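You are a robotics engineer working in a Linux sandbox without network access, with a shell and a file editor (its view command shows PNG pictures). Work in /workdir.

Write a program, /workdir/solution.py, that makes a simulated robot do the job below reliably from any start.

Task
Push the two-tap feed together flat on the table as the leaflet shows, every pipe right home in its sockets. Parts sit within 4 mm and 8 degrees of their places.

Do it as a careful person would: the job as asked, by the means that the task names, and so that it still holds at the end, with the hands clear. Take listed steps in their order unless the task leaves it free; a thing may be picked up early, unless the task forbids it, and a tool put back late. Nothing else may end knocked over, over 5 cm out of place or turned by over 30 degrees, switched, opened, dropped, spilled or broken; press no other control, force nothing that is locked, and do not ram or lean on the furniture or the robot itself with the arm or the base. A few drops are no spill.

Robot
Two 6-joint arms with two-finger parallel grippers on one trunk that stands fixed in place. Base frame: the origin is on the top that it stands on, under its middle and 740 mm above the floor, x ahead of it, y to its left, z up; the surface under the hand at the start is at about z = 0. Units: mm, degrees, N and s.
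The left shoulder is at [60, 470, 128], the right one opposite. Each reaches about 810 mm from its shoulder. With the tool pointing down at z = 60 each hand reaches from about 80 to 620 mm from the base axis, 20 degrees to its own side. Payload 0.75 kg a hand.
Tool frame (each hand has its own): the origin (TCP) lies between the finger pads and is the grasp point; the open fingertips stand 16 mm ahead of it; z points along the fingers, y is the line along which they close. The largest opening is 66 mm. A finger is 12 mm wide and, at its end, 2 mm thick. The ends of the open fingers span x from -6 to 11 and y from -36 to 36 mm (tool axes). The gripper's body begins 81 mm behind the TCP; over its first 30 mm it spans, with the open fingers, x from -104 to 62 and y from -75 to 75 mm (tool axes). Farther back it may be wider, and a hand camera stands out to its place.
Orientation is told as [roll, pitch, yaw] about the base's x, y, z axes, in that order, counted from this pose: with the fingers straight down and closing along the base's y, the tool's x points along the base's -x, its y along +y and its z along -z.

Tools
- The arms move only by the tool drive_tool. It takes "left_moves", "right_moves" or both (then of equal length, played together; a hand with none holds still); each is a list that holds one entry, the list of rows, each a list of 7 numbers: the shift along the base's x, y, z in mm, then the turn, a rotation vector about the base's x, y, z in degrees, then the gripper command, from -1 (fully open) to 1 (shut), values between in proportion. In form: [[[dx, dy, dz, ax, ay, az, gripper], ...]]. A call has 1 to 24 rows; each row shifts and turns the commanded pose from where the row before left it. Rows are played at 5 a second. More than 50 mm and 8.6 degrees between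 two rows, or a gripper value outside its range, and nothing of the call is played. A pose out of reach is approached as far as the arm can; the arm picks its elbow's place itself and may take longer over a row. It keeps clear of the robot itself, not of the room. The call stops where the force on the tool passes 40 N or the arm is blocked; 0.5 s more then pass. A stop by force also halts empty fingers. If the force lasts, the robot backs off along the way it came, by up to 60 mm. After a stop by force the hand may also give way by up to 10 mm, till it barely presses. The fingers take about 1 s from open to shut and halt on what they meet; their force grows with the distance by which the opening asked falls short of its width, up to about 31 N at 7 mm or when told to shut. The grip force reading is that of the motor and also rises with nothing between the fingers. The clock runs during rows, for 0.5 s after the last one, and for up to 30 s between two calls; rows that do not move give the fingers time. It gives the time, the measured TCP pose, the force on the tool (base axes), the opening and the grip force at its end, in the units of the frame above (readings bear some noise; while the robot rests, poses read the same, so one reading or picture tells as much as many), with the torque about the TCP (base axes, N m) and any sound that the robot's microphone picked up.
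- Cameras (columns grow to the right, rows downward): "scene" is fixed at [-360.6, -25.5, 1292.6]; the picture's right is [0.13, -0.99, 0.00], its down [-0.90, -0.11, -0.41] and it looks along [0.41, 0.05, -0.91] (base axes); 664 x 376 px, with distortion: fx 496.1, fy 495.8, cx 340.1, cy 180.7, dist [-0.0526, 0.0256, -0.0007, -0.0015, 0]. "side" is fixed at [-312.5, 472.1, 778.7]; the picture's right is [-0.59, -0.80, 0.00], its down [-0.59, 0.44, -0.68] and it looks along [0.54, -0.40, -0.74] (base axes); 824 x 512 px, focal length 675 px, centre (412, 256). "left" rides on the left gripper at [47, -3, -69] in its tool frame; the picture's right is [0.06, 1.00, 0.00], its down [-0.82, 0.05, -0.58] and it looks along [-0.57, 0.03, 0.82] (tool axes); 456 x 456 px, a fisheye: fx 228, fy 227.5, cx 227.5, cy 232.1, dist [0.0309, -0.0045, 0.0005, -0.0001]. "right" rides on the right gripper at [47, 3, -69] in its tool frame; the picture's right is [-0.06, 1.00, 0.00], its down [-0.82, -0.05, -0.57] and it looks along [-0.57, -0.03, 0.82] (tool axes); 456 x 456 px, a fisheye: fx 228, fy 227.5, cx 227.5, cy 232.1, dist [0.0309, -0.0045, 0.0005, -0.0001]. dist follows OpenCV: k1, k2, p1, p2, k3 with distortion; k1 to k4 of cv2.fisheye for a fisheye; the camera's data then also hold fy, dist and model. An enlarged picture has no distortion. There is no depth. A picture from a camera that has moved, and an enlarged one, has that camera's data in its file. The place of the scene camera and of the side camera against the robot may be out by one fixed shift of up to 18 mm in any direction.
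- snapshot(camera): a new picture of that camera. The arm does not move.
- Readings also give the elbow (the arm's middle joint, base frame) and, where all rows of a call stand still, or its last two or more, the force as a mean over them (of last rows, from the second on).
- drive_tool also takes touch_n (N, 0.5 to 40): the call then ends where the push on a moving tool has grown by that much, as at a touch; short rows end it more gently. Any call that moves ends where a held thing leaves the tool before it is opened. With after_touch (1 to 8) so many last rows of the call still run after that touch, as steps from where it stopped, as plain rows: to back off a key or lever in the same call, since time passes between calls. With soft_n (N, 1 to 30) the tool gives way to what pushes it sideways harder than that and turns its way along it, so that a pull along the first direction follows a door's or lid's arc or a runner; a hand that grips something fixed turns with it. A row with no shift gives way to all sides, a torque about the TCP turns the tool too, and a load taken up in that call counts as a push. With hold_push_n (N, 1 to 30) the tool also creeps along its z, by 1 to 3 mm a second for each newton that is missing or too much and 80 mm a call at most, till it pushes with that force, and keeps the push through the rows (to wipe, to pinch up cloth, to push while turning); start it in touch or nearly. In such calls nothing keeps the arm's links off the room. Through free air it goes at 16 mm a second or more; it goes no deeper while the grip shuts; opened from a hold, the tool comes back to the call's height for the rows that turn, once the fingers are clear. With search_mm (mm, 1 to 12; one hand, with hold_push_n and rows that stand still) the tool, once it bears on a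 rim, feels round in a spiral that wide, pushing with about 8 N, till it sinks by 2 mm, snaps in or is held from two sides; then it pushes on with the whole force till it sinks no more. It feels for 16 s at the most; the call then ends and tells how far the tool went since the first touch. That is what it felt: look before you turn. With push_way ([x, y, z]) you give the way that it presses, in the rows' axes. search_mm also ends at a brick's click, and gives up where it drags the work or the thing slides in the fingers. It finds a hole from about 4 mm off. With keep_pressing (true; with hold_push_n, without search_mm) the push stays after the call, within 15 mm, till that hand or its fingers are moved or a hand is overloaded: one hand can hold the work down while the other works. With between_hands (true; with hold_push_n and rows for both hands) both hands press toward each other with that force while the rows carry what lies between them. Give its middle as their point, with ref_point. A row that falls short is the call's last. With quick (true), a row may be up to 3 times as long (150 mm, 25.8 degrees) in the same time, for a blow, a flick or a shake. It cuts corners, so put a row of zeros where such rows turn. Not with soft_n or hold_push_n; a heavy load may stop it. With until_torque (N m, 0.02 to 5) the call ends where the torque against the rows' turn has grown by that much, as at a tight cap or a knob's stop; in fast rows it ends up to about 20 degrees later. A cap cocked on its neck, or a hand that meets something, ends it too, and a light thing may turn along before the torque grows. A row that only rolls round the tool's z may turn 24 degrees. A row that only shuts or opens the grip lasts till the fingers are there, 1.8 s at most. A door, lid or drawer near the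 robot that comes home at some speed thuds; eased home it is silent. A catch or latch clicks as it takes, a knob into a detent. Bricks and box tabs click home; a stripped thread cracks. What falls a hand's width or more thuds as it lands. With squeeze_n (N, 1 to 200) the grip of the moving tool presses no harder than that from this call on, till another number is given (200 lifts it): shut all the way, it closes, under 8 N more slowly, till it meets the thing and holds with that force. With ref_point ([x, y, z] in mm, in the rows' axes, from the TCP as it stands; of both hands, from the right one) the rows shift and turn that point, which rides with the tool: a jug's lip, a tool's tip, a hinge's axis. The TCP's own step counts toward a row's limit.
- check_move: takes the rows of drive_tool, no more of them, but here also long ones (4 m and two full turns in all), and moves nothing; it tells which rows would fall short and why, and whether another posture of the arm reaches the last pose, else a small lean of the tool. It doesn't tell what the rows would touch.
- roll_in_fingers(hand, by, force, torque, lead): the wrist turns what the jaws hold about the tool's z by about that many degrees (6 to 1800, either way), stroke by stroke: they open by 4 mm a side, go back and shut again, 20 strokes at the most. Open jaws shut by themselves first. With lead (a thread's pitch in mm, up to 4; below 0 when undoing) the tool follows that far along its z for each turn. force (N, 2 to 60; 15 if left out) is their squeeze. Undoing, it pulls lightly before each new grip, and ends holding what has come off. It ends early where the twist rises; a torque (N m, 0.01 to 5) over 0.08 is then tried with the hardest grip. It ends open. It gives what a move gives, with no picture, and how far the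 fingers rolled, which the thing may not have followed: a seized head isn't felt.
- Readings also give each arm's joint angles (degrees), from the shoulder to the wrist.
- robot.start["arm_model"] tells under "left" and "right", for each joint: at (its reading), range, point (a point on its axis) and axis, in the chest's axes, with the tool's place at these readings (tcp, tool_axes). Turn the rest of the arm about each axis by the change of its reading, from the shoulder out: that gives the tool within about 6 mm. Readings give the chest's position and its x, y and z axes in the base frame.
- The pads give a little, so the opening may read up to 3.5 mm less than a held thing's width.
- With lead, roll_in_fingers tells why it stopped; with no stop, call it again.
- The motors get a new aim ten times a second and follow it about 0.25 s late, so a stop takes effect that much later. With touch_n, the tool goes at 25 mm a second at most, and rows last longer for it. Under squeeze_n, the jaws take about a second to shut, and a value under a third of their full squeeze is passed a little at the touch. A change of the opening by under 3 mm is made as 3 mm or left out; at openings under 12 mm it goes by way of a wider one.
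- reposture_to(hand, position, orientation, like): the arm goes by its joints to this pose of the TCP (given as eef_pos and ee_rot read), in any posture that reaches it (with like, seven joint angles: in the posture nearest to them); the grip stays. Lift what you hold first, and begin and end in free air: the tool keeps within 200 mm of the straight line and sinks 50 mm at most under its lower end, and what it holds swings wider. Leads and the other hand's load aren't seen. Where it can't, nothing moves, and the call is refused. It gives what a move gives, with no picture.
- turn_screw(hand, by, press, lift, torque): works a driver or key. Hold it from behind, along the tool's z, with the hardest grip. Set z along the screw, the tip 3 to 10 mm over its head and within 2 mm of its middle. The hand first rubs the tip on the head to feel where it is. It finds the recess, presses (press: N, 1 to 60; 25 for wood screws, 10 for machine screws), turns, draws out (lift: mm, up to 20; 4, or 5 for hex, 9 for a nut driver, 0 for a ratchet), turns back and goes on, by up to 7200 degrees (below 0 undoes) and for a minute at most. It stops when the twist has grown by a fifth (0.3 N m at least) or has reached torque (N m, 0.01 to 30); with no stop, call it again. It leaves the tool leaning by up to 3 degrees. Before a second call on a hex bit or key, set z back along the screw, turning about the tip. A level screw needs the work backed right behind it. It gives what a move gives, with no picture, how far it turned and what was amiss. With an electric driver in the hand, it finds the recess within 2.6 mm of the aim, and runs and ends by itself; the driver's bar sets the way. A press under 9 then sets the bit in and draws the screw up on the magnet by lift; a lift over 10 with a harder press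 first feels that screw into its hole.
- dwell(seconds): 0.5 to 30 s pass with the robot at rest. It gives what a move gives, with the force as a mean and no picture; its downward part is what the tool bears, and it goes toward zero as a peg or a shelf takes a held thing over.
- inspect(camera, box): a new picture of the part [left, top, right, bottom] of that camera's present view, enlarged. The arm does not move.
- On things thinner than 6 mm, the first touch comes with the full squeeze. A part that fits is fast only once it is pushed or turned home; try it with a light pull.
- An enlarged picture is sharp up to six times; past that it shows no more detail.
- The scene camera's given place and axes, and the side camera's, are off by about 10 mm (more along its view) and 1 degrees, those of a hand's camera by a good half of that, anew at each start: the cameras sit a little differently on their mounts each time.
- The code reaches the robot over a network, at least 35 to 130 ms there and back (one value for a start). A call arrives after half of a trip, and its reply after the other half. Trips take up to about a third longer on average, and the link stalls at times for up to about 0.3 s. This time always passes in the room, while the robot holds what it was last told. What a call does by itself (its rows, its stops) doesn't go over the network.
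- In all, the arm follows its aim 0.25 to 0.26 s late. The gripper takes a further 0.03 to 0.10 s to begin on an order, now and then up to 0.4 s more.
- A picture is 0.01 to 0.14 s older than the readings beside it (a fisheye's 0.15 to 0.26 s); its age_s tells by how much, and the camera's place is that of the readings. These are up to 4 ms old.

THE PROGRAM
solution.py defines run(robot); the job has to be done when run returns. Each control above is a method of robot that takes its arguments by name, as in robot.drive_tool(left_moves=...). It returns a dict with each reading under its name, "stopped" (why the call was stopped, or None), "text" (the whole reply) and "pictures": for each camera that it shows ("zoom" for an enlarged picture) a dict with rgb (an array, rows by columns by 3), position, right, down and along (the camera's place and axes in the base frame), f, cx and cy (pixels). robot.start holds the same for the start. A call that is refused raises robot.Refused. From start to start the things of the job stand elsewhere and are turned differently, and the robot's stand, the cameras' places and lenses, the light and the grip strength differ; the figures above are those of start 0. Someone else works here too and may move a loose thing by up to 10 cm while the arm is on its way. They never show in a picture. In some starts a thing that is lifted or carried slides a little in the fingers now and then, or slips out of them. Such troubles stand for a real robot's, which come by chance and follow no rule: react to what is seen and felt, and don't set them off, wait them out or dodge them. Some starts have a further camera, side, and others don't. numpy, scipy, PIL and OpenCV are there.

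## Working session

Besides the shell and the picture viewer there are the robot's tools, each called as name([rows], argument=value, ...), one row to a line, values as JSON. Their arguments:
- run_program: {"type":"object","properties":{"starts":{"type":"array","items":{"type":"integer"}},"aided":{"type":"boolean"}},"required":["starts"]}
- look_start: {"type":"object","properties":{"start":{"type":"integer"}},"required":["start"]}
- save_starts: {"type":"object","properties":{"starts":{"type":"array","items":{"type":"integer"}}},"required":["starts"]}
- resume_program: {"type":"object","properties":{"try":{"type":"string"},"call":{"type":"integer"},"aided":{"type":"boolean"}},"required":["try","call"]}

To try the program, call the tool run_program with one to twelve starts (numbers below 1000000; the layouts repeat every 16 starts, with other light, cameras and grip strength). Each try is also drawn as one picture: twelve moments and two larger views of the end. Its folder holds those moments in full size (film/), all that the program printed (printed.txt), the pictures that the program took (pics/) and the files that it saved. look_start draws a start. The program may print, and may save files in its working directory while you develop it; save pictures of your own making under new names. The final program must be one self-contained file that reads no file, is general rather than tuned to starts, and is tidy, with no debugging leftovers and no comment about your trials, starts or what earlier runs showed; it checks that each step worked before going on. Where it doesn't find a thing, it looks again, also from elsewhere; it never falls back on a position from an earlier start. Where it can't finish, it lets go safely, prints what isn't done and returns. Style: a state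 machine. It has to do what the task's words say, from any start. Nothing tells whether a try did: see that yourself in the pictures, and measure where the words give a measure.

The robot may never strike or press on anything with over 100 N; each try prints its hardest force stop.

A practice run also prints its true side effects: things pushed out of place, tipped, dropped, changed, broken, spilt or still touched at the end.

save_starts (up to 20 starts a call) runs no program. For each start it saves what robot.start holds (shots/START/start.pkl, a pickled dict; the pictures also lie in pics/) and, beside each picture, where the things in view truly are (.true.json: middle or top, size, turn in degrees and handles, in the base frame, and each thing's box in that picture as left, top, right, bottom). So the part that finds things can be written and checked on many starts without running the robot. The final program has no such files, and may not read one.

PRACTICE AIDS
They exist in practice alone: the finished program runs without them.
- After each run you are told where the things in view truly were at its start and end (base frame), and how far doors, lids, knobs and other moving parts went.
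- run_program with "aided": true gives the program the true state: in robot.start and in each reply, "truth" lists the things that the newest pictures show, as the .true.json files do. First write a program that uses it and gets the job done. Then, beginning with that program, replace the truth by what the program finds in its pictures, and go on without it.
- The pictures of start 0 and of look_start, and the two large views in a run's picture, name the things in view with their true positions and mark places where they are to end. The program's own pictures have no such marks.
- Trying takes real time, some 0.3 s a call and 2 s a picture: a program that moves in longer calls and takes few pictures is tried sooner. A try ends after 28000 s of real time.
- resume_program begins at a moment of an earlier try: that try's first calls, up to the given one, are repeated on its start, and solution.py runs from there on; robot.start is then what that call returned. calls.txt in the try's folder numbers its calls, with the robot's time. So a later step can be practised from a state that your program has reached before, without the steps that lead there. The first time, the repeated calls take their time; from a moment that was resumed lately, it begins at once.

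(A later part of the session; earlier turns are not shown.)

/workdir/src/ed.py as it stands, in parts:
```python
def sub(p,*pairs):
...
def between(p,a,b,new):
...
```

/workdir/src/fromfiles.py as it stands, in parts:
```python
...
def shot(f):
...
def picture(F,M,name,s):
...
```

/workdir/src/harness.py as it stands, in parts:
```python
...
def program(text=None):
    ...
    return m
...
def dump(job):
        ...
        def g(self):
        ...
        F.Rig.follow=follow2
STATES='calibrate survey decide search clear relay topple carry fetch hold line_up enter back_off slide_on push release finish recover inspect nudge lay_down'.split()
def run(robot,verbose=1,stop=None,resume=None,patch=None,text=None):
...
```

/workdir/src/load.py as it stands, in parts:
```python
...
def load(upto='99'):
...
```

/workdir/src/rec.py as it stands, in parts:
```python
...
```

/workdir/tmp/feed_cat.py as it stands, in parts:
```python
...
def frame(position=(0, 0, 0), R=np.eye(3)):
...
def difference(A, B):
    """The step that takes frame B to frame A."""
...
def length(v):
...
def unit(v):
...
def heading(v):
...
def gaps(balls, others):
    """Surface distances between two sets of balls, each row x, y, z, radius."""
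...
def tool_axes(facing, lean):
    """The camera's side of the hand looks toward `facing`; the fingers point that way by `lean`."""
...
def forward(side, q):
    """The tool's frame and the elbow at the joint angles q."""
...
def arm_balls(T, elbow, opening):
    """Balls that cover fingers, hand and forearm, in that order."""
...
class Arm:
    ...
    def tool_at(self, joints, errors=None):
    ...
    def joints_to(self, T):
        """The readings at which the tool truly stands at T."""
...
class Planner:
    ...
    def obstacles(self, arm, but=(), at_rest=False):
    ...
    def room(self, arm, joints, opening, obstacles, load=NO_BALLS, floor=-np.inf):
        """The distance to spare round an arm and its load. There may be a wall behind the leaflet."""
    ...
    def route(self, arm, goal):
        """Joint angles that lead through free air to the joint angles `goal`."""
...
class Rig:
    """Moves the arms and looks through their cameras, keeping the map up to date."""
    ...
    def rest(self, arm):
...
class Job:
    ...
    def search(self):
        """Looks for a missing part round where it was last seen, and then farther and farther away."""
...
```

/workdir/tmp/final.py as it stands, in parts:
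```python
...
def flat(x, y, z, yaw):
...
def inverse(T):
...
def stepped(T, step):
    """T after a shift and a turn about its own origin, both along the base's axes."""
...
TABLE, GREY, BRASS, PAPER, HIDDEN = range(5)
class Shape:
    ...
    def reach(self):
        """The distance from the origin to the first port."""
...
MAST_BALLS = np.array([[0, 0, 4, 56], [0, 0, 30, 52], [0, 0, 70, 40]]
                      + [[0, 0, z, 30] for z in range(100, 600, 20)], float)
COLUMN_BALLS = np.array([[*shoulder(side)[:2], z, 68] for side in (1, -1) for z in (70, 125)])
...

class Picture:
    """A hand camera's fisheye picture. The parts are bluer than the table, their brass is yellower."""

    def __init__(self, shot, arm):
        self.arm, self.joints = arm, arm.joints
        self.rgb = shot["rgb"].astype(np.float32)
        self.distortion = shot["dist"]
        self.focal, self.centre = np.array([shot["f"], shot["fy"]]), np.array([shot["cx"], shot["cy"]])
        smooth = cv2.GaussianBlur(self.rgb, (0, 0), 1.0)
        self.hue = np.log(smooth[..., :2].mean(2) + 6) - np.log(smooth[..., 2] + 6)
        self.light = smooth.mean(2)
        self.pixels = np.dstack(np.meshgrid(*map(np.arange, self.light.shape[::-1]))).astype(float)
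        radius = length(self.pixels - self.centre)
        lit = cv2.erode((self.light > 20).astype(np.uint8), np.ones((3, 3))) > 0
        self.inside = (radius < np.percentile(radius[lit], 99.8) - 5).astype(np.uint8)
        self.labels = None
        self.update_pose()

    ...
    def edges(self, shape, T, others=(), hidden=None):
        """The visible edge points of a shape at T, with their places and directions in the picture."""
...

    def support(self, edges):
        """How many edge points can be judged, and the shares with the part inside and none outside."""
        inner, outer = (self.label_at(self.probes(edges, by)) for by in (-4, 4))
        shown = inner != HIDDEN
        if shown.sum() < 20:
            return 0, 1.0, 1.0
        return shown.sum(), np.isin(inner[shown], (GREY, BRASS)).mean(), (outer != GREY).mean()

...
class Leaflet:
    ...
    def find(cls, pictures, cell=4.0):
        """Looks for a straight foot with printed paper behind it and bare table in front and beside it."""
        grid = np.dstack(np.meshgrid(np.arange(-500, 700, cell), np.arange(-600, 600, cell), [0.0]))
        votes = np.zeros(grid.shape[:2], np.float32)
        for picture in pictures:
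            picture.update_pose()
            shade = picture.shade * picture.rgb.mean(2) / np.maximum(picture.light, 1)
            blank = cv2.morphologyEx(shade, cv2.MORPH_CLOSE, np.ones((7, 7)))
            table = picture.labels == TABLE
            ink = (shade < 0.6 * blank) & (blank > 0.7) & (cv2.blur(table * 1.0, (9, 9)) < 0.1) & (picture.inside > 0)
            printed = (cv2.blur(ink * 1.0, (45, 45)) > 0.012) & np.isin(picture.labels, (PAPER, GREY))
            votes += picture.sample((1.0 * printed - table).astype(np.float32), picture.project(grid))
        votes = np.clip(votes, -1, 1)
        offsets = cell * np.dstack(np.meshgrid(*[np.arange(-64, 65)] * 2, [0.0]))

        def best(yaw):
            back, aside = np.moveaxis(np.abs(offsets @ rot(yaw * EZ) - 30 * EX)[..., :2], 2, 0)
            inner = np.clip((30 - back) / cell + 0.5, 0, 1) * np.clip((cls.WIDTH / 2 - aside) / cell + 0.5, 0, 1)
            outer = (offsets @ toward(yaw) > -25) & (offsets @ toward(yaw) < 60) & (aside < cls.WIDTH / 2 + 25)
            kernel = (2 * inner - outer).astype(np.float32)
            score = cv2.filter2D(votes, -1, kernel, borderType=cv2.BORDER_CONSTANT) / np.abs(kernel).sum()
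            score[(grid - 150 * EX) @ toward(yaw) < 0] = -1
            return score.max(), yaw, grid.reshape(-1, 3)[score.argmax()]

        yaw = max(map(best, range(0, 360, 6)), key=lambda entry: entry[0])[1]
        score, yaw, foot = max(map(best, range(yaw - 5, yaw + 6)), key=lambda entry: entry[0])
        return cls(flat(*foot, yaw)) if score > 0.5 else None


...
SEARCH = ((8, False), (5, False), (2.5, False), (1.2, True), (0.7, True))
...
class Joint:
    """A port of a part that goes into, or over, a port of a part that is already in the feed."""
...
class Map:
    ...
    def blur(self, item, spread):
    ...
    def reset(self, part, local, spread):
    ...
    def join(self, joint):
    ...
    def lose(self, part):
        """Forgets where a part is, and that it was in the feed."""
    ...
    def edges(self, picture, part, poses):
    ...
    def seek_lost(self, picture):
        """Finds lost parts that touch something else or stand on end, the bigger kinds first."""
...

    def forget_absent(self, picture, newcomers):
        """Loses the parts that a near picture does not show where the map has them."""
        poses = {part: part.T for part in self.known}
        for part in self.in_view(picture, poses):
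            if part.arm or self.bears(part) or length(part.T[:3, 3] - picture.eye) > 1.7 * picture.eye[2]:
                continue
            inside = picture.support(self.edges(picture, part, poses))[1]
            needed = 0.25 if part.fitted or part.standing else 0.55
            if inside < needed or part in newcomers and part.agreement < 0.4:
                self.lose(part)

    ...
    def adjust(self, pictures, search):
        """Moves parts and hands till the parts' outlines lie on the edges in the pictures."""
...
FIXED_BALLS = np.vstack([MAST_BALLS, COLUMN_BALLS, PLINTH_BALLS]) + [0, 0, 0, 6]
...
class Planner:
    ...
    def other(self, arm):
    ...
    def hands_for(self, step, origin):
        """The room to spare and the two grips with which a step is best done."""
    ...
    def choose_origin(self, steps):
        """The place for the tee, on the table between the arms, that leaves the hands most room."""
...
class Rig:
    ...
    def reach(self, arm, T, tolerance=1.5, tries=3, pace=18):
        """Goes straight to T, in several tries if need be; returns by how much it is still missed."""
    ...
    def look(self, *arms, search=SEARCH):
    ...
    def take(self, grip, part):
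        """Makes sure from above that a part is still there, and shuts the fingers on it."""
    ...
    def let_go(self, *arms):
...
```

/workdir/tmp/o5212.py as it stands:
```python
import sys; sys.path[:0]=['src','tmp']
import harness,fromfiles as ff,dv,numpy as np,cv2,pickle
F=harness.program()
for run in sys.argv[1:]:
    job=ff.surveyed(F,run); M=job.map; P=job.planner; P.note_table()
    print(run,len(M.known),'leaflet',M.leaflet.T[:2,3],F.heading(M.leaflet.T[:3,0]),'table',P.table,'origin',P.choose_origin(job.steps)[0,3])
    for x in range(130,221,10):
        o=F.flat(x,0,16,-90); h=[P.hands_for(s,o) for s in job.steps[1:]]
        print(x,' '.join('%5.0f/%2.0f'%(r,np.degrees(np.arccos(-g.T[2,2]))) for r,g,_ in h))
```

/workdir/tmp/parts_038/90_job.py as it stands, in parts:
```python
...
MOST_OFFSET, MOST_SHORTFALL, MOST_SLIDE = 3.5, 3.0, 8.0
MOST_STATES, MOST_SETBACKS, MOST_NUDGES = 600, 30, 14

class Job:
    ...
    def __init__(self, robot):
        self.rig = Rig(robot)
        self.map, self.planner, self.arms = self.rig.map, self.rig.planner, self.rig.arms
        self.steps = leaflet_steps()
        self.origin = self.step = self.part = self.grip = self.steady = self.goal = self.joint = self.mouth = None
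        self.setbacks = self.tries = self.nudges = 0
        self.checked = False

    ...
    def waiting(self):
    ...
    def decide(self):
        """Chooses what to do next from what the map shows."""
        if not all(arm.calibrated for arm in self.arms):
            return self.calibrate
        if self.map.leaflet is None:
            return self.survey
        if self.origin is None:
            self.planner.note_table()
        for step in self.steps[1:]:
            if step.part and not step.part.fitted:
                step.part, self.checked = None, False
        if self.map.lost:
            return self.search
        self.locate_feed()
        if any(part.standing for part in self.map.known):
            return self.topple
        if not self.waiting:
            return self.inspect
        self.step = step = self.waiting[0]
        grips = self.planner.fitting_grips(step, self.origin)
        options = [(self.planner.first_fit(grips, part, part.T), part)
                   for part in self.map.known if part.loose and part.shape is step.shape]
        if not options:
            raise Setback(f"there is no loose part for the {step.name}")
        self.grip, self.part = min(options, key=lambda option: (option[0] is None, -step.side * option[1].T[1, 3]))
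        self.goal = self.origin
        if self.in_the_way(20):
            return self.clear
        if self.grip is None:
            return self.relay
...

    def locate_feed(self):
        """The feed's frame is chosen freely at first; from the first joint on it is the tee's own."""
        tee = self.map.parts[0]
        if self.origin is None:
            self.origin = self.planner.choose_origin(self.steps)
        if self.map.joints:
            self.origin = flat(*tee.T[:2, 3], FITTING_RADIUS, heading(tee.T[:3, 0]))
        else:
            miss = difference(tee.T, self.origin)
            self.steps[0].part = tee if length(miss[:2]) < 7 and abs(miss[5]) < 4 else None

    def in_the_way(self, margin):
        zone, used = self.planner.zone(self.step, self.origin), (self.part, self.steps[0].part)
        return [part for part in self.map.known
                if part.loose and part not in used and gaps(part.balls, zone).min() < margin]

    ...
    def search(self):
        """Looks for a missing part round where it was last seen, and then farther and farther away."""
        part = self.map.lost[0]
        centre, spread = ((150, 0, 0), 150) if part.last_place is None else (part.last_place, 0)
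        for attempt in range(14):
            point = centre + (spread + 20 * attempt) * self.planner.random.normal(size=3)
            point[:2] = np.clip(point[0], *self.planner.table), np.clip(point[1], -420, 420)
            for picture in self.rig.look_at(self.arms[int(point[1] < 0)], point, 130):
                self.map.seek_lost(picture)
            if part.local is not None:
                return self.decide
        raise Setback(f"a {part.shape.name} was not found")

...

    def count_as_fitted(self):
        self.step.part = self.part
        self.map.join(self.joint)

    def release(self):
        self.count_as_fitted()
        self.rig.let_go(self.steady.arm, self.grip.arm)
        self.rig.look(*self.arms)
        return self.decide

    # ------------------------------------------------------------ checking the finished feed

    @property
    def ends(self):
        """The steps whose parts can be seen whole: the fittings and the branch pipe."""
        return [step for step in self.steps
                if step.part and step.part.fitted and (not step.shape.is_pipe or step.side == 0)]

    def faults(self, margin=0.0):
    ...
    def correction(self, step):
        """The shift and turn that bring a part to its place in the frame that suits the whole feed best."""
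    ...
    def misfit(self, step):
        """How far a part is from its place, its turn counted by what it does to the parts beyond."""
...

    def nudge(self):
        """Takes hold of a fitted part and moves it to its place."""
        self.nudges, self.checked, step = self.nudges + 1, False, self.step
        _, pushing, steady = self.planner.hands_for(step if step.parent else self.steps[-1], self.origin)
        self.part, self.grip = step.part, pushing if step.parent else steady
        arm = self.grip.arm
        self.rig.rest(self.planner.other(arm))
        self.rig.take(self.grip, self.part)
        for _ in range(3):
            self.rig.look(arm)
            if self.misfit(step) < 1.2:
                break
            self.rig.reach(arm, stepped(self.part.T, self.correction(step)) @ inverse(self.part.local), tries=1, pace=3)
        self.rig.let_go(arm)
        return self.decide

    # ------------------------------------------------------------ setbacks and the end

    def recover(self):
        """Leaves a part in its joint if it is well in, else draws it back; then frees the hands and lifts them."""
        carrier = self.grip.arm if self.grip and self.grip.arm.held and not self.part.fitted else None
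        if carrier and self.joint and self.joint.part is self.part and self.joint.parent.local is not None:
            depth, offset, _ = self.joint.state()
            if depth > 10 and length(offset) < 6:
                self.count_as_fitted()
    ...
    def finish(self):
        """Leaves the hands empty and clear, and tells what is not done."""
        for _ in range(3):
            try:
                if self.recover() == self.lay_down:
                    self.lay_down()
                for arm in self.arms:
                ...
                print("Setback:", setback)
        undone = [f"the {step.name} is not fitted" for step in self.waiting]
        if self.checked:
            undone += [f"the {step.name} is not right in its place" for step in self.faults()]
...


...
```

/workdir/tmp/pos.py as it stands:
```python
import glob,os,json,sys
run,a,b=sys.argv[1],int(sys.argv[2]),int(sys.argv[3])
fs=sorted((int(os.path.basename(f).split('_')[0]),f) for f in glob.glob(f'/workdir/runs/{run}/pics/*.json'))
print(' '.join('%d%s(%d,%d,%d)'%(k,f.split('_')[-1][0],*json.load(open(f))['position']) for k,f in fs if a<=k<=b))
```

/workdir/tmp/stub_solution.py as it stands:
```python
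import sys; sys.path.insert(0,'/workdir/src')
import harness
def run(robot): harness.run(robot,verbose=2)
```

```bash
cd /workdir
python tmp/pos.py 039_start5208 1425 1471; tail -22 runs/039_start5208/calls.txt | tr '\n' ';'; cat tmp/t5.py; python tmp/t5.py 038_start5204 038_start5205 2>&1 | cut -c1-400 | head -30
```

```text
1425r(75,-249,146) 1428r(56,-49,207) 1432l(186,60,207) 1435r(203,-99,211) 1438l(192,129,205) 1441r(264,-53,214) 1444l(167,110,204) 1446l(60,82,208) 1449r(49,-171,210) 1452l(17,159,199) 1454l(-39,162,208) 1457l(-57,153,206) 1459l(16,137,211) 1461l(-116,116,210) 1463l(-21,149,211) 1465l(-128,238,200) 1467l(206,54,211) 1469l(-34,247,212) 1471l(151,73,207)
1450 2972.6 s snapshot;1451 2976.1 s drive_tool;1452 2976.1 s snapshot;1453 2978.6 s drive_tool;1454 2978.7 s snapshot;1455 2981.9 s drive_tool;1456 2982.0 s snapshot;1457 2984.2 s drive_tool;1458 2984.3 s snapshot;1459 2988.4 s drive_tool;1460 2988.4 s snapshot;1461 2992.1 s drive_tool;1462 2997.6 s drive_tool;1463 2997.7 s snapshot;1464 3003.4 s drive_tool;1465 3003.5 s snapshot;1466 3005.4 s drive_tool;1467 3006.4 s drive_tool;1468 3007.4 s drive_tool;1469 3008.5 s drive_tool;1470 3009.5 s drive_tool;1471 3010.5 s drive_tool;import sys,pickle,gzip; sys.path[:0]=['src','tmp']
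import harness,numpy as np
F=harness.program(); np.set_printoptions(precision=1,suppress=True,linewidth=200)
for run in sys.argv[1:]:
    start,log=pickle.load(open(f'runs/{run}/rec.pkl','rb'))
    for k,(n,kw,r) in enumerate(log):
        key=[x for x in r if 'out of reach' in x]
        if key:
            print(run,k+1,key,r[key[0]]); side='right' if 'right' in key[0] else 'left'
            prev=[x for x in log[:k] if x[0]=='drive_tool'][-1][2]
            for q in (prev,r): print('  ',q[side+'_eef_pos'],q[side+'_ee_rot'],q[side+'_joint angles'],'other',q[('left' if side=='right' else 'right')+'_eef_pos'])
            rows=np.array(kw[side+'_moves'][0]); print('  rows',len(rows),rows.sum(0))
038_start5204 58 ['right hand out of reach, approached as far as the arm can'] row 7 (row 7: the arm would meet the robot's body; short by 20.0 mm and 0.0 degrees)
   [-141.7, -129.7, 213.1] [0.6, 11.8, 39.1] [114.8, 8.2, 0.0, 83.3, 11.7, 90.9, 75.6] other [231.4, 348.0, 180.4]
   [-163.9, -103.6, 154.5] [2.5, 12.8, 59.5] [115.9, 17.8, 0.0, 81.1, 12.1, 86.3, 55.2] other [231.4, 348.0, 180.4]
  rows 12 [ 13.3  42.  -84.3   1.4   2.2  19.5 -12. ]
038_start5205 197 ['right hand out of reach, approached as far as the arm can'] row 1 (row 1: the arm would meet the robot's body; short by 5.0 mm and 1.0 degrees)
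   [34.7, -291.7, 19.7] [-0.5, 24.8, 2.5] [72.4, -10.6, 0.0, 151.5, 29.5, 52.6, 48.8] other [230.1, 344.4, 173.6]
   [33.5, -291.1, 19.5] [-0.2, 24.7, 2.7] [72.7, -10.6, 0.0, 151.6, 29.8, 52.2, 48.8] other [230.1, 344.4, 173.6]
  rows 5 [-2.9 -0.9 -2.4 -0.1  0.1  0.3 -2. ]
```

```bash
cd /workdir; cat runs/023*/solution.py | head -50; head -c 1200 runs/023*/printed.txt
```

```text
import sys; sys.path.insert(0,'/workdir/src')
import harness,pickle,re,itertools,numpy as np
def run(robot):
    F=harness.program(); rig=F.Rig(robot); out=[]
    for arm in rig.arms: rig.rest(arm)
    arm=rig.arms[1]; c=F.shoulder(-1)*[1,1,0]
    for opening,azs,leans in((42,(40,90,120),(-25,0,25)),(5,(90,),(0,))):
      arm.open_to(opening); rig.play({arm:[arm.still()]})
      for az,roll,lean,facing,yaw in itertools.product(azs,(0,12,22,32,42),leans,(0,180),(0,30,-30,60,-60,90)):
        out_=F.toward(az); R=F.rot(az*F.EZ)@F.rot(roll*F.EY)@F.tool_axes(90+facing+yaw,lean)
        P=lambda r,z=22:F.frame(c+r*out_+z*F.EZ,R)
        qs=[arm.joints_to(P(r)) for r in range(200,109,-5)]; far=arm.joints_to(P(230,90))
        if any((np.minimum(q-F.JOINT_RANGE[:,0],F.JOINT_RANGE[:,1]-q)<0).any() for q in (far,qs[0],qs[10])): continue
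        path=list(np.linspace(arm.joints,far,6))+qs
        Ts=[F.forward(arm.side,q)[0] for q in path]
        rows=[F.difference(b,a).tolist()+[arm.grip] for a,b in zip(Ts,Ts[1:])]
        try: r=robot.check_move(**{arm.name+'_moves':[rows]})
        except robot.Refused as e: r={'text':'REFUSED '+str(e)}
        out.append((opening,az,roll,lean,facing,yaw,np.array(path),r['text']))
    pickle.dump(out,open('probe.pkl','wb'))
```

```bash
cd /workdir; cp solution.py tmp/final_039.py; cat > solution.py <<'EOF'
import sys; sys.path.insert(0,'/workdir/src')
import harness,pickle,re,itertools,numpy as np
def run(robot):
    F=harness.program(); rig=F.Rig(robot); out=[]; P=rig.planner; rng=np.random.default_rng(1)
    for arm in rig.arms: rig.rest(arm)
    while len(out)<900:
        arm=rig.arms[len(out)%2]
        T=F.frame((rng.uniform(-230,200),arm.side*rng.uniform(-130,300),rng.uniform(20,170)),F.tool_axes(rng.uniform(0,360),rng.uniform(-15,30)))
        q=arm.joints_to(T)
        if F.length(F.difference(arm.tool_at(q),T))>1 or P.room(arm,q,66,P.obstacles(arm))<0: continue
        try: path=P.route(arm,q)
        except F.Setback: continue
        n=24//len(path); qs=[arm.joints]
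        for t in path: qs+=list(np.linspace(qs[-1],t,n+1)[1:])
        Ts=[F.forward(arm.side,q)[0] for q in qs]
        rows=[F.difference(b,a).tolist()+[arm.grip] for a,b in zip(Ts,Ts[1:])]
        try: r=robot.check_move(**{arm.name+'_moves':[rows]})
        except robot.Refused as e: r={'text':'REFUSED '+str(e)}
        out.append((arm.side,np.array(qs),r['text']))
    pickle.dump(out,open('probe.pkl','wb'))
EOF
```

```text
(no output)
```

run_program(starts=[4])

```text
start 4: the program ran to its end; ended at 339 s after 902 calls; force stops 0; side effects: none; picture: runs/045_start4/film.png
truly, at the start (base frame, mm): feed tee middle [184.0, -274.0, 16.0], turned 163.0 degrees; long pipe middle [-12.0, -131.0, 13.0], turned 107.0 degrees; feed elbow middle [105.0, 89.0, 16.0], turned -17.0 degrees; short pipe middle [31.0, 183.0, 13.0], turned 115.0 degrees; brass-ended socket middle [169.0, 171.0, 16.0], turned 89.0 degrees; long pipe middle [42.0, -214.0, 13.0], turned 118.0 degrees; feed elbow middle [149.0, -24.0, 16.0], turned 145.0 degrees; short pipe middle [-122.0, 256.0, 13.0], turned 62.0 degrees; brass-ended socket middle [133.0, 260.0, 16.0], turned 89.0 degrees; short pipe middle [266.0, 192.0, 13.0], turned 54.0 degrees
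truly, at the end (base frame, mm): feed tee middle [184.0, -274.0, 16.0], turned 163.0 degrees; long pipe middle [-12.0, -131.0, 13.0], turned 107.0 degrees; feed elbow middle [105.0, 89.0, 16.0], turned -17.0 degrees; short pipe middle [31.0, 183.0, 13.0], turned 115.0 degrees; brass-ended socket middle [169.0, 171.0, 16.0], turned 89.0 degrees; long pipe middle [42.0, -214.0, 13.0], turned 118.0 degrees; feed elbow middle [149.0, -24.0, 16.0], turned 145.0 degrees; short pipe middle [-122.0, 256.0, 13.0], turned 62.0 degrees; brass-ended socket middle [133.0, 260.0, 16.0], turned 89.0 degrees; short pipe middle [266.0, 192.0, 13.0], turned 54.0 degrees
```

```bash
cd /workdir; cp tmp/stub_solution.py solution.py; cat > tmp/k1.py <<'EOF'
import sys,pickle,re,collections; sys.path[:0]=['src','tmp']
import harness,numpy as np
F=harness.program(); np.set_printoptions(precision=0,suppress=True,linewidth=200)
out=pickle.load(open('runs/045_start4/probe.pkl','rb'))
c=collections.Counter(re.sub(r'[-0-9.]+','N',t)[:150] for _,_,t in out)
for k,v in c.most_common(7): print(v,repr(k))
bad=[];good=[]
for side,qs,t in out:
    m=re.search(r"row (\d+): the arm would meet the robot's body",t); first=re.search(r'row (\d+)',t)
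    n=int(first.group(1)) if first else len(qs)
    good+=[(side,q) for q in qs[1:n]]
    if m and int(m.group(1))==n: bad.append((side,qs[n]))
print(len(good),len(bad)); pickle.dump((good,bad),open('tmp/keep.pkl','wb'))
for side,q in bad[:28]:
    T,e=F.forward(side,q); B=F.arm_balls(T,e,66); g=F.gaps(B,F.MAST_BALLS).min(1); g2=F.gaps(B,F.PLINTH_BALLS).min()
    print(side,T[:3,3],'facing %.0f'%F.heading(T[:3,0]),q,'mast gap %.0f ball %d'%(g.min(),g.argmin()),'plinth %.0f'%g2,'wrist',B[-7,:3])
EOF
python tmp/k1.py
```

```text
871 'every row is in reach'
4 "left hand would fall short: row N, N, N, N, N, N, N (row N: the arm would meet the robot's body; short by N mm and N degrees; another posture of the a"
4 "right hand would fall short: row N (row N: the arm would meet the robot's body; short by N mm and N degrees; no clear posture reaches the last pose fr"
3 "left hand would fall short: row N (row N: the arm would meet the robot's body; short by N mm and N degrees; no clear posture reaches the last pose fro"
3 "left hand would fall short: row N, N, N (row N: the arm would meet the robot's body; short by N mm and N degrees; another posture of the arm reaches t"
3 "left hand would fall short: row N, N, N, N, N (row N: the arm would meet the robot's body; short by N mm and N degrees; another posture of the arm rea"
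2 "left hand would fall short: row N, N, N, N, N, N (row N: the arm would meet the robot's body; short by N mm and N degrees; no clear posture reaches th"
21463 29
1 [-109.  -37.  116.] facing -70 [ 116.   24.   83.  -24.   55. -124.] mast gap 18 ball 18 plinth 229 wrist [-141.   52.  292.]
1 [-129.   13.  196.] facing -23 [116.  20.  70. -10.  80. -86.] mast gap 43 ball 24 plinth 232 wrist [-143.   59.  390.]
1 [-201.   47.  201.] facing 163 [121.  29.  54.   1.  96. 104.] mast gap 63 ball 27 plinth 226 wrist [-197.   49.  401.]
-1 [-111.  -51.   91.] facing -72 [112.  32.  71.   1.  91.   4.] mast gap 13 ball 18 plinth 223 wrist [-126.   -5.  285.]
1 [-146.   70.  137.] facing 129 [122.  17.  86. -11.  74.  74.] mast gap 50 ball 27 plinth 234 wrist [-171.   99.  333.]
-1 [-144. -126.  156.] facing -131 [115.  12.  89.  11.  84.  65.] mast gap 31 ball 27 plinth 236 wrist [-118.  -94.  352.]
-1 [-139.    5.  103.] facing 140 [110.  25.  80.   8.  63. 147.] mast gap 25 ball 27 plinth 228 wrist [-100.  -27.  297.]
1 [-156.  117.  184.] facing 126 [117.  14.  80.  10.  91.  63.] mast gap 43 ball 27 plinth 235 wrist [-134.   84.  380.]
1 [-102.  -15.   55.] facing -9 [108.  35.  71.   1.  74. -81.] mast gap 11 ball 24 plinth 220 wrist [-100.  -15.  255.]
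-1 [-99. -45. 136.] facing -113 [108.  25.  73.   6.  89.  40.] mast gap 11 ball 12 plinth 229 wrist [-86. -16. 333.]
1 [-141.   54.  205.] facing 50 [118.  17.  71.  -4.  87. -12.] mast gap 48 ball 23 plinth 233 wrist [-146.   74.  404.]
1 [-165.   95.  254.] facing 118 [121.   7.  77.  -1.  84.  58.] mast gap 64 ball 27 plinth 238 wrist [-144.  132.  449.]
-1 [-115.  -82.  239.] facing 143 [114.  12.  73.   1.  93. 151.] mast gap 32 ball 17 plinth 236 wrist [-107.  -88.  439.]
1 [-115.   75.  183.] facing 75 [112.   6.  92.   5.  69.   4.] mast gap 32 ball 17 plinth 239 wrist [-83. 111. 377.]
1 [-109.  117.  208.] facing 94 [116.   6.  87.  -1.  86.  30.] mast gap 50 ball 27 plinth 239 wrist [-110.  121.  408.]
1 [-127.  108.  177.] facing 82 [117.   5.  94.   1.  74.  19.] mast gap 71 ball 17 plinth 239 wrist [-114.  130.  376.]
-1 [-49. -88. 127.] facing -11 [116.  19.  87. -20.  89. -51.] mast gap 18 ball 11 plinth 232 wrist [-132.  -72.  308.]
1 [-173.   65.  151.] facing 167 [118.  21.  76.   5.  82. 104.] mast gap 36 ball 27 plinth 231 wrist [-156.   61.  351.]
1 [-141.   60.  215.] facing 64 [117.  19.  67.  -3.  93.   1.] mast gap 49 ball 23 plinth 233 wrist [-148.   69.  415.]
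1 [-103.   -6.  193.] facing -46 [ 120.   22.   71.  -29.   79. -103.] mast gap 38 ball 6 plinth 231 wrist [-171.   65.  367.]
1 [-81. 101. 233.] facing 3 [112.  12.  74.  -2. 101. -65.] mast gap 35 ball 23 plinth 236 wrist [-97.  82. 431.]
-1 [-168.  -23.   73.] facing -174 [117.  32.  72.   1.  75. 110.] mast gap 26 ball 27 plinth 222 wrist [-166.  -22.  273.]
-1 [-100.  -81.  316.] facing -39 [119.  12.  58. -15. 105. -27.] mast gap 46 ball 18 plinth 236 wrist [-138. -117.  509.]
1 [-157.  115.  197.] facing 137 [117.  14.  78.  10.  93.  73.] mast gap 37 ball 27 plinth 235 wrist [-135.   84.  393.]
1 [-107.   -0.  207.] facing -29 [117.  30.  53. -18.  98. -95.] mast gap 43 ball 24 plinth 225 wrist [-162.   24.  398.]
-1 [-109. -124.  210.] facing -101 [117.   3.  90.  -2.  85.  38.] mast gap 46 ball 27 plinth 240 wrist [-111. -136.  409.]
-1 [-111.  -43.  242.] facing 0 [119.  11.  75. -17.  82. -62.] mast gap 55 ball 24 plinth 237 wrist [-144. -106.  429.]
-1 [-153.  -29.  103.] facing 12 [111.  27.  76.  13.  76. -85.] mast gap 37 ball 31 plinth 227 wrist [-109.  -18.  298.]
```

```bash
cd /workdir; cat > tmp/k2.py <<'EOF'
import sys,pickle,re,json,glob; sys.path[:0]=['src','tmp']
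import harness,numpy as np
from scipy.optimize import minimize
F=harness.program(); np.set_printoptions(precision=1,suppress=True,linewidth=200)
print([json.load(open(f'shots/{n}/pics/000_scene.json'))['position'] for n in (4,0,1,2,3,7000,7001)])
good,bad=pickle.load(open('tmp/keep.pkl','rb'))
good=[g for g in good if F.forward(*g)[0][0,3]<60]
B=lambda S:np.array([F.arm_balls(*F.forward(s,q),66) for s,q in S]); G,Bd=B(good),B(bad); print(G.shape)
def gap(X,p):
    a=np.array([0,0,p[0]]); d=F.unit(np.array([p[1],p[2],1.])); v=X[...,:3]-a; t=np.maximum(v@d,0)
    return (F.length(v-t[...,None]*d)-X[...,3]).min(1)
res=[]
for z0 in range(0,350,25):
    for sx in np.arange(-.7,.01,.025):
        for sy in (-.04,-.02,0,.02):
            p=(z0,sx,sy); r=gap(Bd,p).max(); res.append(((gap(G,p)<r).sum(),r,p))
for r in sorted(res,key=lambda r:r[0])[:8]: print(r, np.sort(gap(Bd,r[2]))[[0,5,14,24]], np.sort(gap(G,r[2]))[[0,3,10,30]])
EOF
OMP_NUM_THREADS=1 python tmp/k2.py; grep -n "MAST_BALLS" parts/*.py
```

```text
[[316.9, 152.2, 1025.7], [-360.6, -25.5, 1292.6], [343.3, -222.0, 999.9], [-140.3, -334.2, 1285.1], [-6.6, -20.8, 1020.2], [87.4, -4.5, 1067.5], [-27.7, -20.8, 1026.7]]
(5661, 37, 4)
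(np.int64(129), np.float64(23.294814155929345), (125, np.float64(-0.5499999999999998), 0)) [-18.4  -6.2   8.   20.7] [-22.2 -11.   -3.2   7. ]
(np.int64(133), np.float64(22.01460115150715), (125, np.float64(-0.5749999999999998), 0)) [-20.3 -10.    6.9  20.1] [-25.8 -12.9  -6.5   3.4]
(np.int64(136), np.float64(26.349964606145697), (125, np.float64(-0.5249999999999998), 0)) [-15.9  -3.    9.5  20.3] [-18.3  -8.2  -0.   10. ]
(np.int64(147), np.float64(25.44531432612981), (125, np.float64(-0.5499999999999998), -0.02)) [-21.2  -7.6   9.4  18.5] [-23.3 -11.2  -3.1   7.1]
(np.int64(148), np.float64(22.950424582471157), (125, np.float64(-0.5749999999999998), -0.02)) [-23.4 -10.4   8.1  18.9] [-27.2 -14.9  -5.6   4.2]
(np.int64(150), np.float64(30.05352888940778), (125, np.float64(-0.4999999999999998), 0)) [-17.5  -1.1  11.   19.9] [-14.4  -5.4   2.8  12.9]
(np.int64(152), np.float64(28.149004382624696), (125, np.float64(-0.5249999999999998), -0.02)) [-18.4  -5.8  10.7  18.4] [-19.3  -7.4   0.4  10.2]
(np.int64(153), np.float64(23.864205490837683), (100, np.float64(-0.4999999999999998), -0.02)) [-23.5  -9.9   6.2  18.5] [-26.2 -14.7  -4.1   5.5]
parts/40_pictures.py:6:MAST_BALLS = np.array([[0, 0, 4, 56], [0, 0, 30, 52], [0, 0, 70, 40]]
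parts/60_map.py:139:        return met | meets_balls(eye, rays, MAST_BALLS[:12]) | meets_balls(eye, rays, COLUMN_BALLS)
parts/70_planning.py:4:FIXED_BALLS = np.vstack([MAST_BALLS, COLUMN_BALLS, PLINTH_BALLS]) + [0, 0, 0, 6]
```

View /workdir/start0/pics/000_side.png

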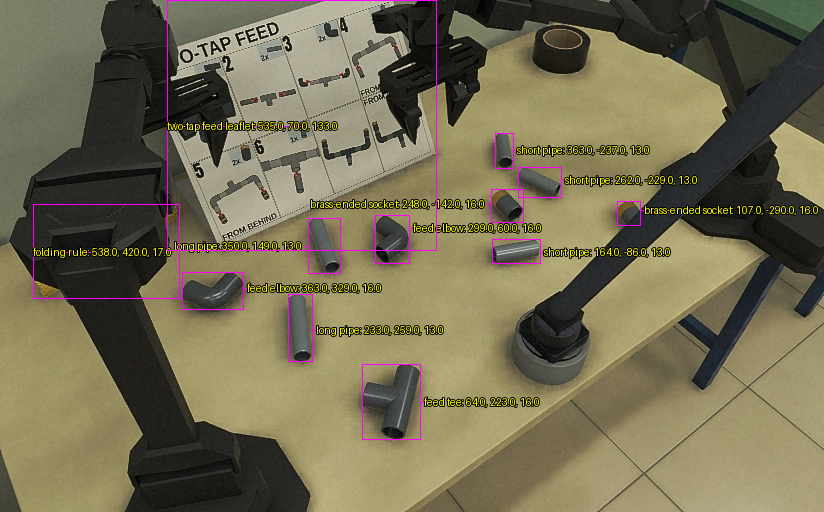

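```bash
cd /workdir; cat > tmp/k3.py <<'EOF'
import sys,json,cv2,numpy as np
ims=[]
for n,cam in ((0,'side'),(3,'side'),(4,'side'),(7001,'side'),(7002,'side'),(7005,'side')):
    j=json.load(open(f'shots/{n}/pics/000_{cam}.json')); im=cv2.imread(f'shots/{n}/pics/000_{cam}.png')
    R=np.array([j['right'],j['down'],j['along']]); c=np.array(j['position'])
    def pr(P): l=R@(np.array(P)-c); return (int(l[0]/l[2]*j['f']+j['cx']),int(l[1]/l[2]*j['f']+j['cy'])) if l[2]>50 else None
    for s,col in ((0,(0,0,255)),(-.3,(0,255,255)),(-.55,(0,255,0))):
        for z in range(60,560,40):
            p=pr([s*(z-60),0,z])
            if p: cv2.circle(im,p,4,col,-1)
    cv2.putText(im,'%d %s'%(n,c.round()),(5,25),0,.9,(255,255,255),2); ims.append(cv2.resize(im,(520,323)))
cv2.imwrite('tmp/sheet.png',np.vstack([np.hstack(ims[:3]),np.hstack(ims[3:])]))
EOF
python tmp/k3.py
```

```text
(no output)
```

View /workdir/tmp/sheet.png

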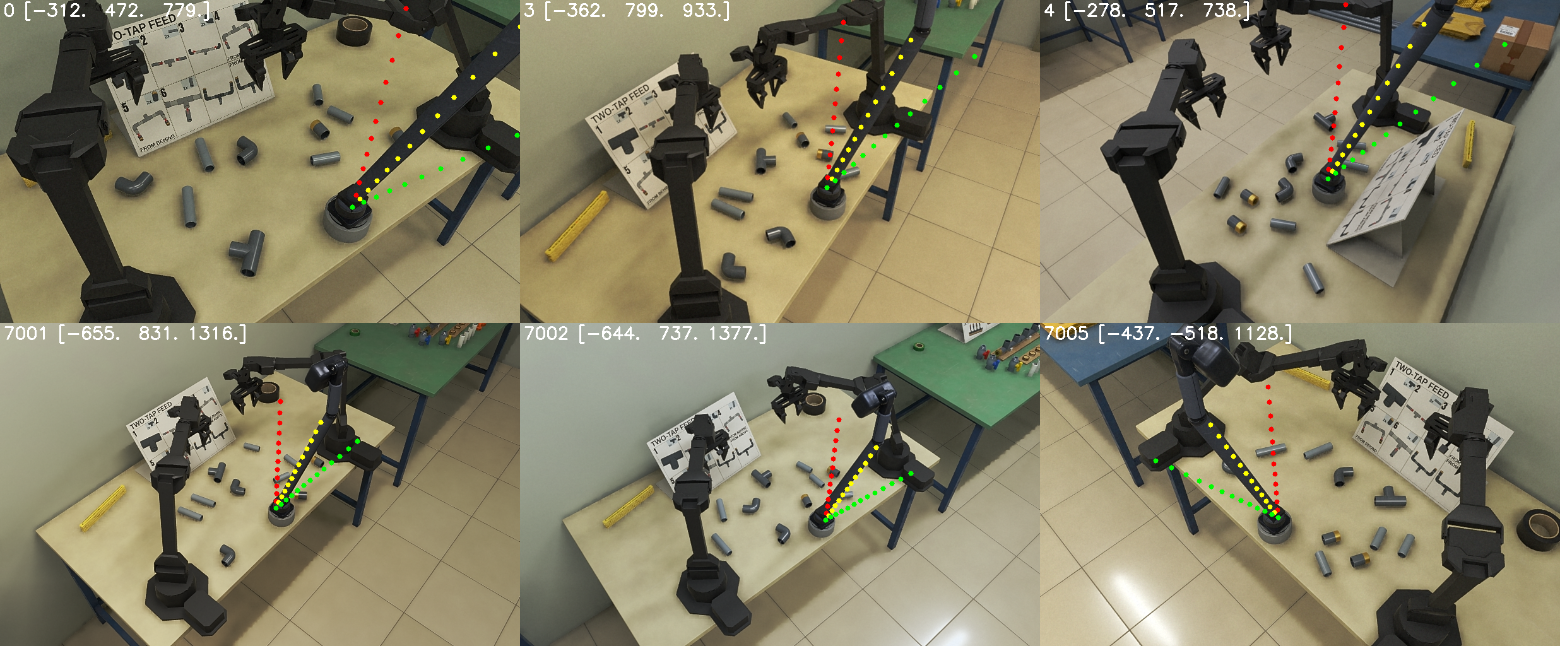

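```bash
cd /workdir; cat >> tmp/k2.py <<'EOF'
print()
for sx in (-.26,-.28,-.3,-.33,-.36):
    p=(60,sx,0); b=np.sort(gap(Bd,p)); g=gap(G,p); print(sx,b[[0,5,14,20,24,27,28]],[(r,int((g<r).sum())) for r in (20,30,36,45,55,65)],g.min())
p=(60,-.28,0)
a=np.array([0,0,60]); d=F.unit(np.array([-.28,0,1.])); v=Bd[...,:3]-a; t=np.maximum(v@d,0); gg=F.length(v-t[...,None]*d)-Bd[...,3]
for i in np.argsort(-gg.min(1))[:12]: k=gg[i].argmin(); print('%.0f'%gg[i].min(),k,Bd[i,k],bad[i][0],bad[i][1])
EOF
sed -i 's/^for z0 in range(0,350,25)/for z0 in ()/' tmp/k2.py; OMP_NUM_THREADS=1 python tmp/k2.py | tail -19
```

```text
(5661, 37, 4)

-0.26 [-18.1  13.   22.1  26.1  28.4  30.3  49.5] [(20, 16), (30, 50), (36, 104), (45, 255), (55, 527), (65, 912)] 4.874792149059736
-0.28 [-21.3  10.4  19.4  22.6  25.   29.8  45.4] [(20, 22), (30, 64), (36, 127), (45, 289), (55, 561), (65, 963)] 1.08046985643103
-0.3 [-23.4   7.3  16.2  18.7  22.4  32.2  41.4] [(20, 26), (30, 88), (36, 151), (45, 306), (55, 594), (65, 996)] -2.57896141221606
-0.33 [-23.6   3.7  11.7  14.9  19.7  35.5  37.1] [(20, 37), (30, 124), (36, 203), (45, 349), (55, 643), (65, 1018)] -7.745686415717429
-0.36 [-20.5   1.    8.9  12.9  17.6  30.   42. ] [(20, 66), (30, 158), (36, 246), (45, 401), (55, 691), (65, 1050)] -12.397780751245705
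45 27 [-131.6   38.6  289.7   30. ] 1 [117.1   5.1  93.7   0.5  74.1  19.2]
30 12 [-87.5 -45.  420.9  17. ] -1 [119.2  12.3  58.1 -15.1 105.4 -27. ]
26 27 [-107.9   23.   254.3   30. ] 1 [121.9  16.8  85.8 -10.8  74.2  73.8]
26 27 [-120.8   23.3  303.6   30. ] 1 [121.4  28.7  54.    0.7  96.2 104.3]
25 27 [-77.3 -48.7 241.3  30. ] -1 [115.3  12.2  88.7  10.7  84.4  64.9]
24 27 [-84.6  44.8 247.5  30. ] 1 [117.8  21.2  75.5   5.1  81.8 104.2]
24 18 [-121.4  -13.7  349.9   17. ] -1 [119.3  11.4  75.  -17.4  82.1 -62.1]
24 27 [-93.8 -49.8 318.2  30. ] -1 [117.    3.1  89.7  -2.   84.6  38.4]
23 27 [-85.3 -13.8 176.2  30. ] -1 [116.8  32.4  72.3   0.6  75.1 110.5]
23 27 [-119.5   16.5  301.9   30. ] 1 [111.7   5.8  92.4   5.   68.7   4.4]
22 24 [-96.8 -12.6 285.5  13. ] 1 [ 119.7   21.8   71.5  -28.6   79.  -103.1]
21 27 [-116.2   42.   365.    30. ] 1 [121.1   7.1  77.   -0.5  83.5  58.2]
```

```bash
cd /workdir; cat src/ed.py; cat > tmp/e25.py <<'EOF'
import sys; sys.path.insert(0,'/workdir/src')
from ed import *
sub(40,
("""                      + [[0, 0, z, 30] for z in range(100, 600, 20)], float)""",
 """                      + [[0.28 * (60 - z), 0, z, 30] for z in range(100, 600, 20)], float)"""),
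("""class Picture:
""",'''def unclipped(rgb):
    """A picture with the table's colour put back where wide stretches are washed out, and where that is."""
    smooth = cv2.GaussianBlur(rgb, (0, 0), 1.5)
    warm = smooth[..., :2].max(2)
    washed = cv2.dilate(cv2.erode(1.0 * (warm > 247), np.ones((13, 13))), np.ones((23, 23))) > 0
    sound = smooth[(warm > 120) & (warm < 245)] + 1
    ratios = np.percentile(sound / sound[:, 2:], 70, axis=0) if len(sound) else 1
    restored = np.maximum(rgb, rgb[..., 2:] * ratios)
    return np.where(washed[..., None] & (rgb > 242), restored, rgb).astype(np.float32), washed


class Picture:
'''),
("""        self.rgb = shot["rgb"].astype(np.float32)
""","""        self.rgb, self.washed = unclipped(shot["rgb"].astype(np.float32))
"""),
("""    def support(self, edges):
""","""    def support(self, edges, inward=4):
"""),
("for by in (-4, 4))","for by in (-inward, 4))"),
("            table = picture.labels == TABLE\n","            table = (picture.labels == TABLE) & ~picture.washed\n"),
("""            printed = (cv2.blur(ink * 1.0, (45, 45)) > 0.012) & np.isin(picture.labels, (PAPER, GREY))
""","""            white = np.isin(picture.labels, (PAPER, GREY)) | picture.washed & (picture.labels == TABLE)
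            printed = (cv2.blur(ink * 1.0, (45, 45)) > 0.012) & white
"""))
sub(60,
("""            inside = picture.support(self.edges(picture, part, poses))[1]
            needed = 0.25 if part.fitted or part.standing else 0.55
""","""            inside = picture.support(self.edges(picture, part, poses), 10 if part.fitted else 4)[1]
            needed = 0.25 if part.fitted or part.standing else 0.55
"""),
("""    def forget_absent(self""",'''    def seek_in(self, picture, joint):
        """Finds a lost part if it sits in a joint, at whatever depth."""
        part, mouth = joint.part, joint.parent.T @ joint.parent.shape.ports[joint.parent_port]
        others = [(other.shape, other.T) for other in self.known]

        def attempt(depth):
            T = mouth @ flat(-depth, 0, 0, 180) @ inverse(part.shape.ports[joint.port])
            count, inside, outside = picture.support(picture.edges(part.shape, T, others, self.hidden))
            return (count > 35) * inside * outside, T

        score, T = max(map(attempt, np.arange(joint.home, 4, -3)), key=lambda entry: entry[0])
        if score > 0.8:
            self.reset(part, T, [3, 3, 1, 1, 1, 2])
            self.join(joint)
            self.adjust([picture], SEARCH)
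            if part.seen < 30 or part.agreement < 0.5:
                self.lose(part)

    def forget_absent(self'''))
sub(90,
("""        self.origin = self.step = self.part = self.grip = self.steady = self.goal = self.joint = self.mouth = None
""","""        self.origin = self.chosen_origin = None
        self.step = self.part = self.grip = self.steady = self.goal = self.joint = self.mouth = None
"""),
("""        self.setbacks = self.tries = self.nudges = 0
""","""        self.setbacks = self.tries = self.nudges = self.returns = 0
"""),
("MOST_STATES, MOST_SETBACKS, MOST_NUDGES = 600, 30, 14","MOST_STATES, MOST_SETBACKS, MOST_NUDGES, MOST_RETURNS = 600, 30, 14, 4"),
("""        for step in self.steps[1:]:
            if step.part and not step.part.fitted:
                step.part, self.checked = None, False
        if self.map.lost:
""","""        self.note_progress()
        if self.map.lost:
"""),
("""        self.step = step = self.waiting[0]
""","""        self.step = step = self.waiting[0]
        if self.has_drifted():
            return self.slide_back
"""),
("""    def locate_feed(self):
""",'''    def note_progress(self):
        """A step is done when the map has a part in its joint."""
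        for step in self.steps[1:]:
            step.part = next((joint.part for joint in self.map.joints
                              if joint.parent is step.parent.part and joint.parent_port == step.parent_port), None)
        self.checked = self.checked and not self.waiting

    def locate_feed(self):
'''),
("            self.origin = self.planner.choose_origin(self.steps)\n","            self.origin = self.chosen_origin = self.planner.choose_origin(self.steps)\n"),
("""    def in_the_way(self, margin):
""",'''    def has_drifted(self):
        """Whether the pushes have shifted the feed so far that the next step is short of room."""
        if not self.map.joints or self.returns == MOST_RETURNS:
            return False
        now, then = (self.planner.hands_for(self.step, origin)[0] for origin in (self.origin, self.chosen_origin))
        return now < min(-2, then - 3)

    def in_the_way(self, margin):
'''),
("""                self.map.seek_lost(picture)
            if part.local is not None:
                return self.decide
""","""                for step in self.waiting:
                    if part.local is None and step.shape is part.shape and step.parent and step.parent.part:
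                        self.map.seek_in(picture, Joint(part, step.port, step.parent.part, step.parent_port))
                self.map.seek_lost(picture)
            if part.local is not None:
                return self.decide
"""),
("""    def count_as_fitted(self):
        self.step.part = self.part
        self.map.join(self.joint)

    def release(self):
        self.count_as_fitted()
""","""    def release(self):
        self.map.join(self.joint)
"""),
("""                self.count_as_fitted()
""","""                self.map.join(self.joint)
"""),
("""        undone = [f"the {step.name} is not fitted" for step in self.waiting]
""","""        self.note_progress()
        undone = [f"the {step.name} is not fitted" for step in self.waiting]
"""),
("    # ------------------------------------------------------------ checking the finished feed","    # ------------------------------------------------------------ checking the feed, and setting it right"))
between(90,"    def nudge(self):","    # ------------------------------------------------------------ setbacks",'''    def take_fitted(self, step):
        """Takes hold of a part of the feed, and returns the arm that has it."""
        _, pushing, steady = self.planner.hands_for(step if step.parent else self.steps[-1], self.origin)
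        self.part, self.grip = step.part, pushing if step.parent else steady
        self.rig.rest(self.planner.other(self.grip.arm))
        self.rig.take(self.grip, self.part)
        return self.grip.arm

    def drag(self, by):
        self.rig.reach(self.grip.arm, stepped(self.part.T, by) @ inverse(self.part.local), tries=1, pace=3)

    def nudge(self):
        """Moves a fitted part to its place."""
        self.nudges, self.checked = self.nudges + 1, False
        arm = self.take_fitted(self.step)
        for _ in range(3):
            self.rig.look(arm)
            if self.misfit(self.step) < 1.2:
                break
            self.drag(self.correction(self.step))
        self.rig.let_go(arm)
        return self.decide

    def slide_back(self):
        """Slides the feed by its tee toward the place chosen for it, as far as the loose parts allow."""
        self.returns += 1
        arm = self.take_fitted(self.steps[0])
        for _ in range(8):
            self.rig.look(arm)
            way = difference(self.chosen_origin, self.part.T) * [1, 1, 0, 0, 0, 1]
            size = length(way[:2]) + 2 * abs(way[5])
            feed = np.vstack([part.balls for part in self.map.known if part.fitted])
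            loose = np.vstack([FIXED_BALLS] + [part.balls for part in self.map.known if part.loose])
            if size < 3 or gaps(feed + np.r_[8 * unit(way[:3]), 0], loose).min() < 6:
                break
            self.drag(way * min(1, 8 / size))
        self.rig.let_go(arm)
        self.rig.look(arm)
        return self.decide

''')
EOF
python tmp/e25.py; sed -i "s/inspect nudge lay_down'/inspect nudge slide_back lay_down'/" src/harness.py; cat parts/*.py > tmp/final.py; python -m py_compile tmp/final.py; grep -n "def nudge" -A14 parts/90_job.py | head -30; grep -n "setbacks and the end" -B3 parts/90_job.py; python tmp/lab1.py 039_start5208 31 139 274 324 >/dev/null
```

```text
def sub(p,*pairs):
    p='/workdir/parts/'+[f for f in __import__('os').listdir('/workdir/parts') if f.startswith(str(p))][0]
    s=open(p).read()
    for a,b in pairs:
        assert s.count(a)==1,(p,s.count(a),a); s=s.replace(a,b)
    open(p,'w').write(s)
def between(p,a,b,new):
    p='/workdir/parts/'+[f for f in __import__('os').listdir('/workdir/parts') if f.startswith(str(p))][0]
    s=open(p).read(); i=s.index(a); j=s.index(b,i+1) if b else len(s)
    open(p,'w').write(s[:i]+new+s[j:])
392:    def nudge(self):
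393-        """Moves a fitted part to its place."""
394-        self.nudges, self.checked = self.nudges + 1, False
395-        arm = self.take_fitted(self.step)
396-        for _ in range(3):
397-            self.rig.look(arm)
398-            if self.misfit(self.step) < 1.2:
399-                break
400-            self.drag(self.correction(self.step))
401-        self.rig.let_go(arm)
402-        return self.decide
403-
404-    def slide_back(self):
405-        """Slides the feed by its tee toward the place chosen for it, as far as the loose parts allow."""
406-        self.returns += 1
418-        self.rig.look(arm)
419-        return self.decide
420-
421:    # ------------------------------------------------------------ setbacks and the end
```

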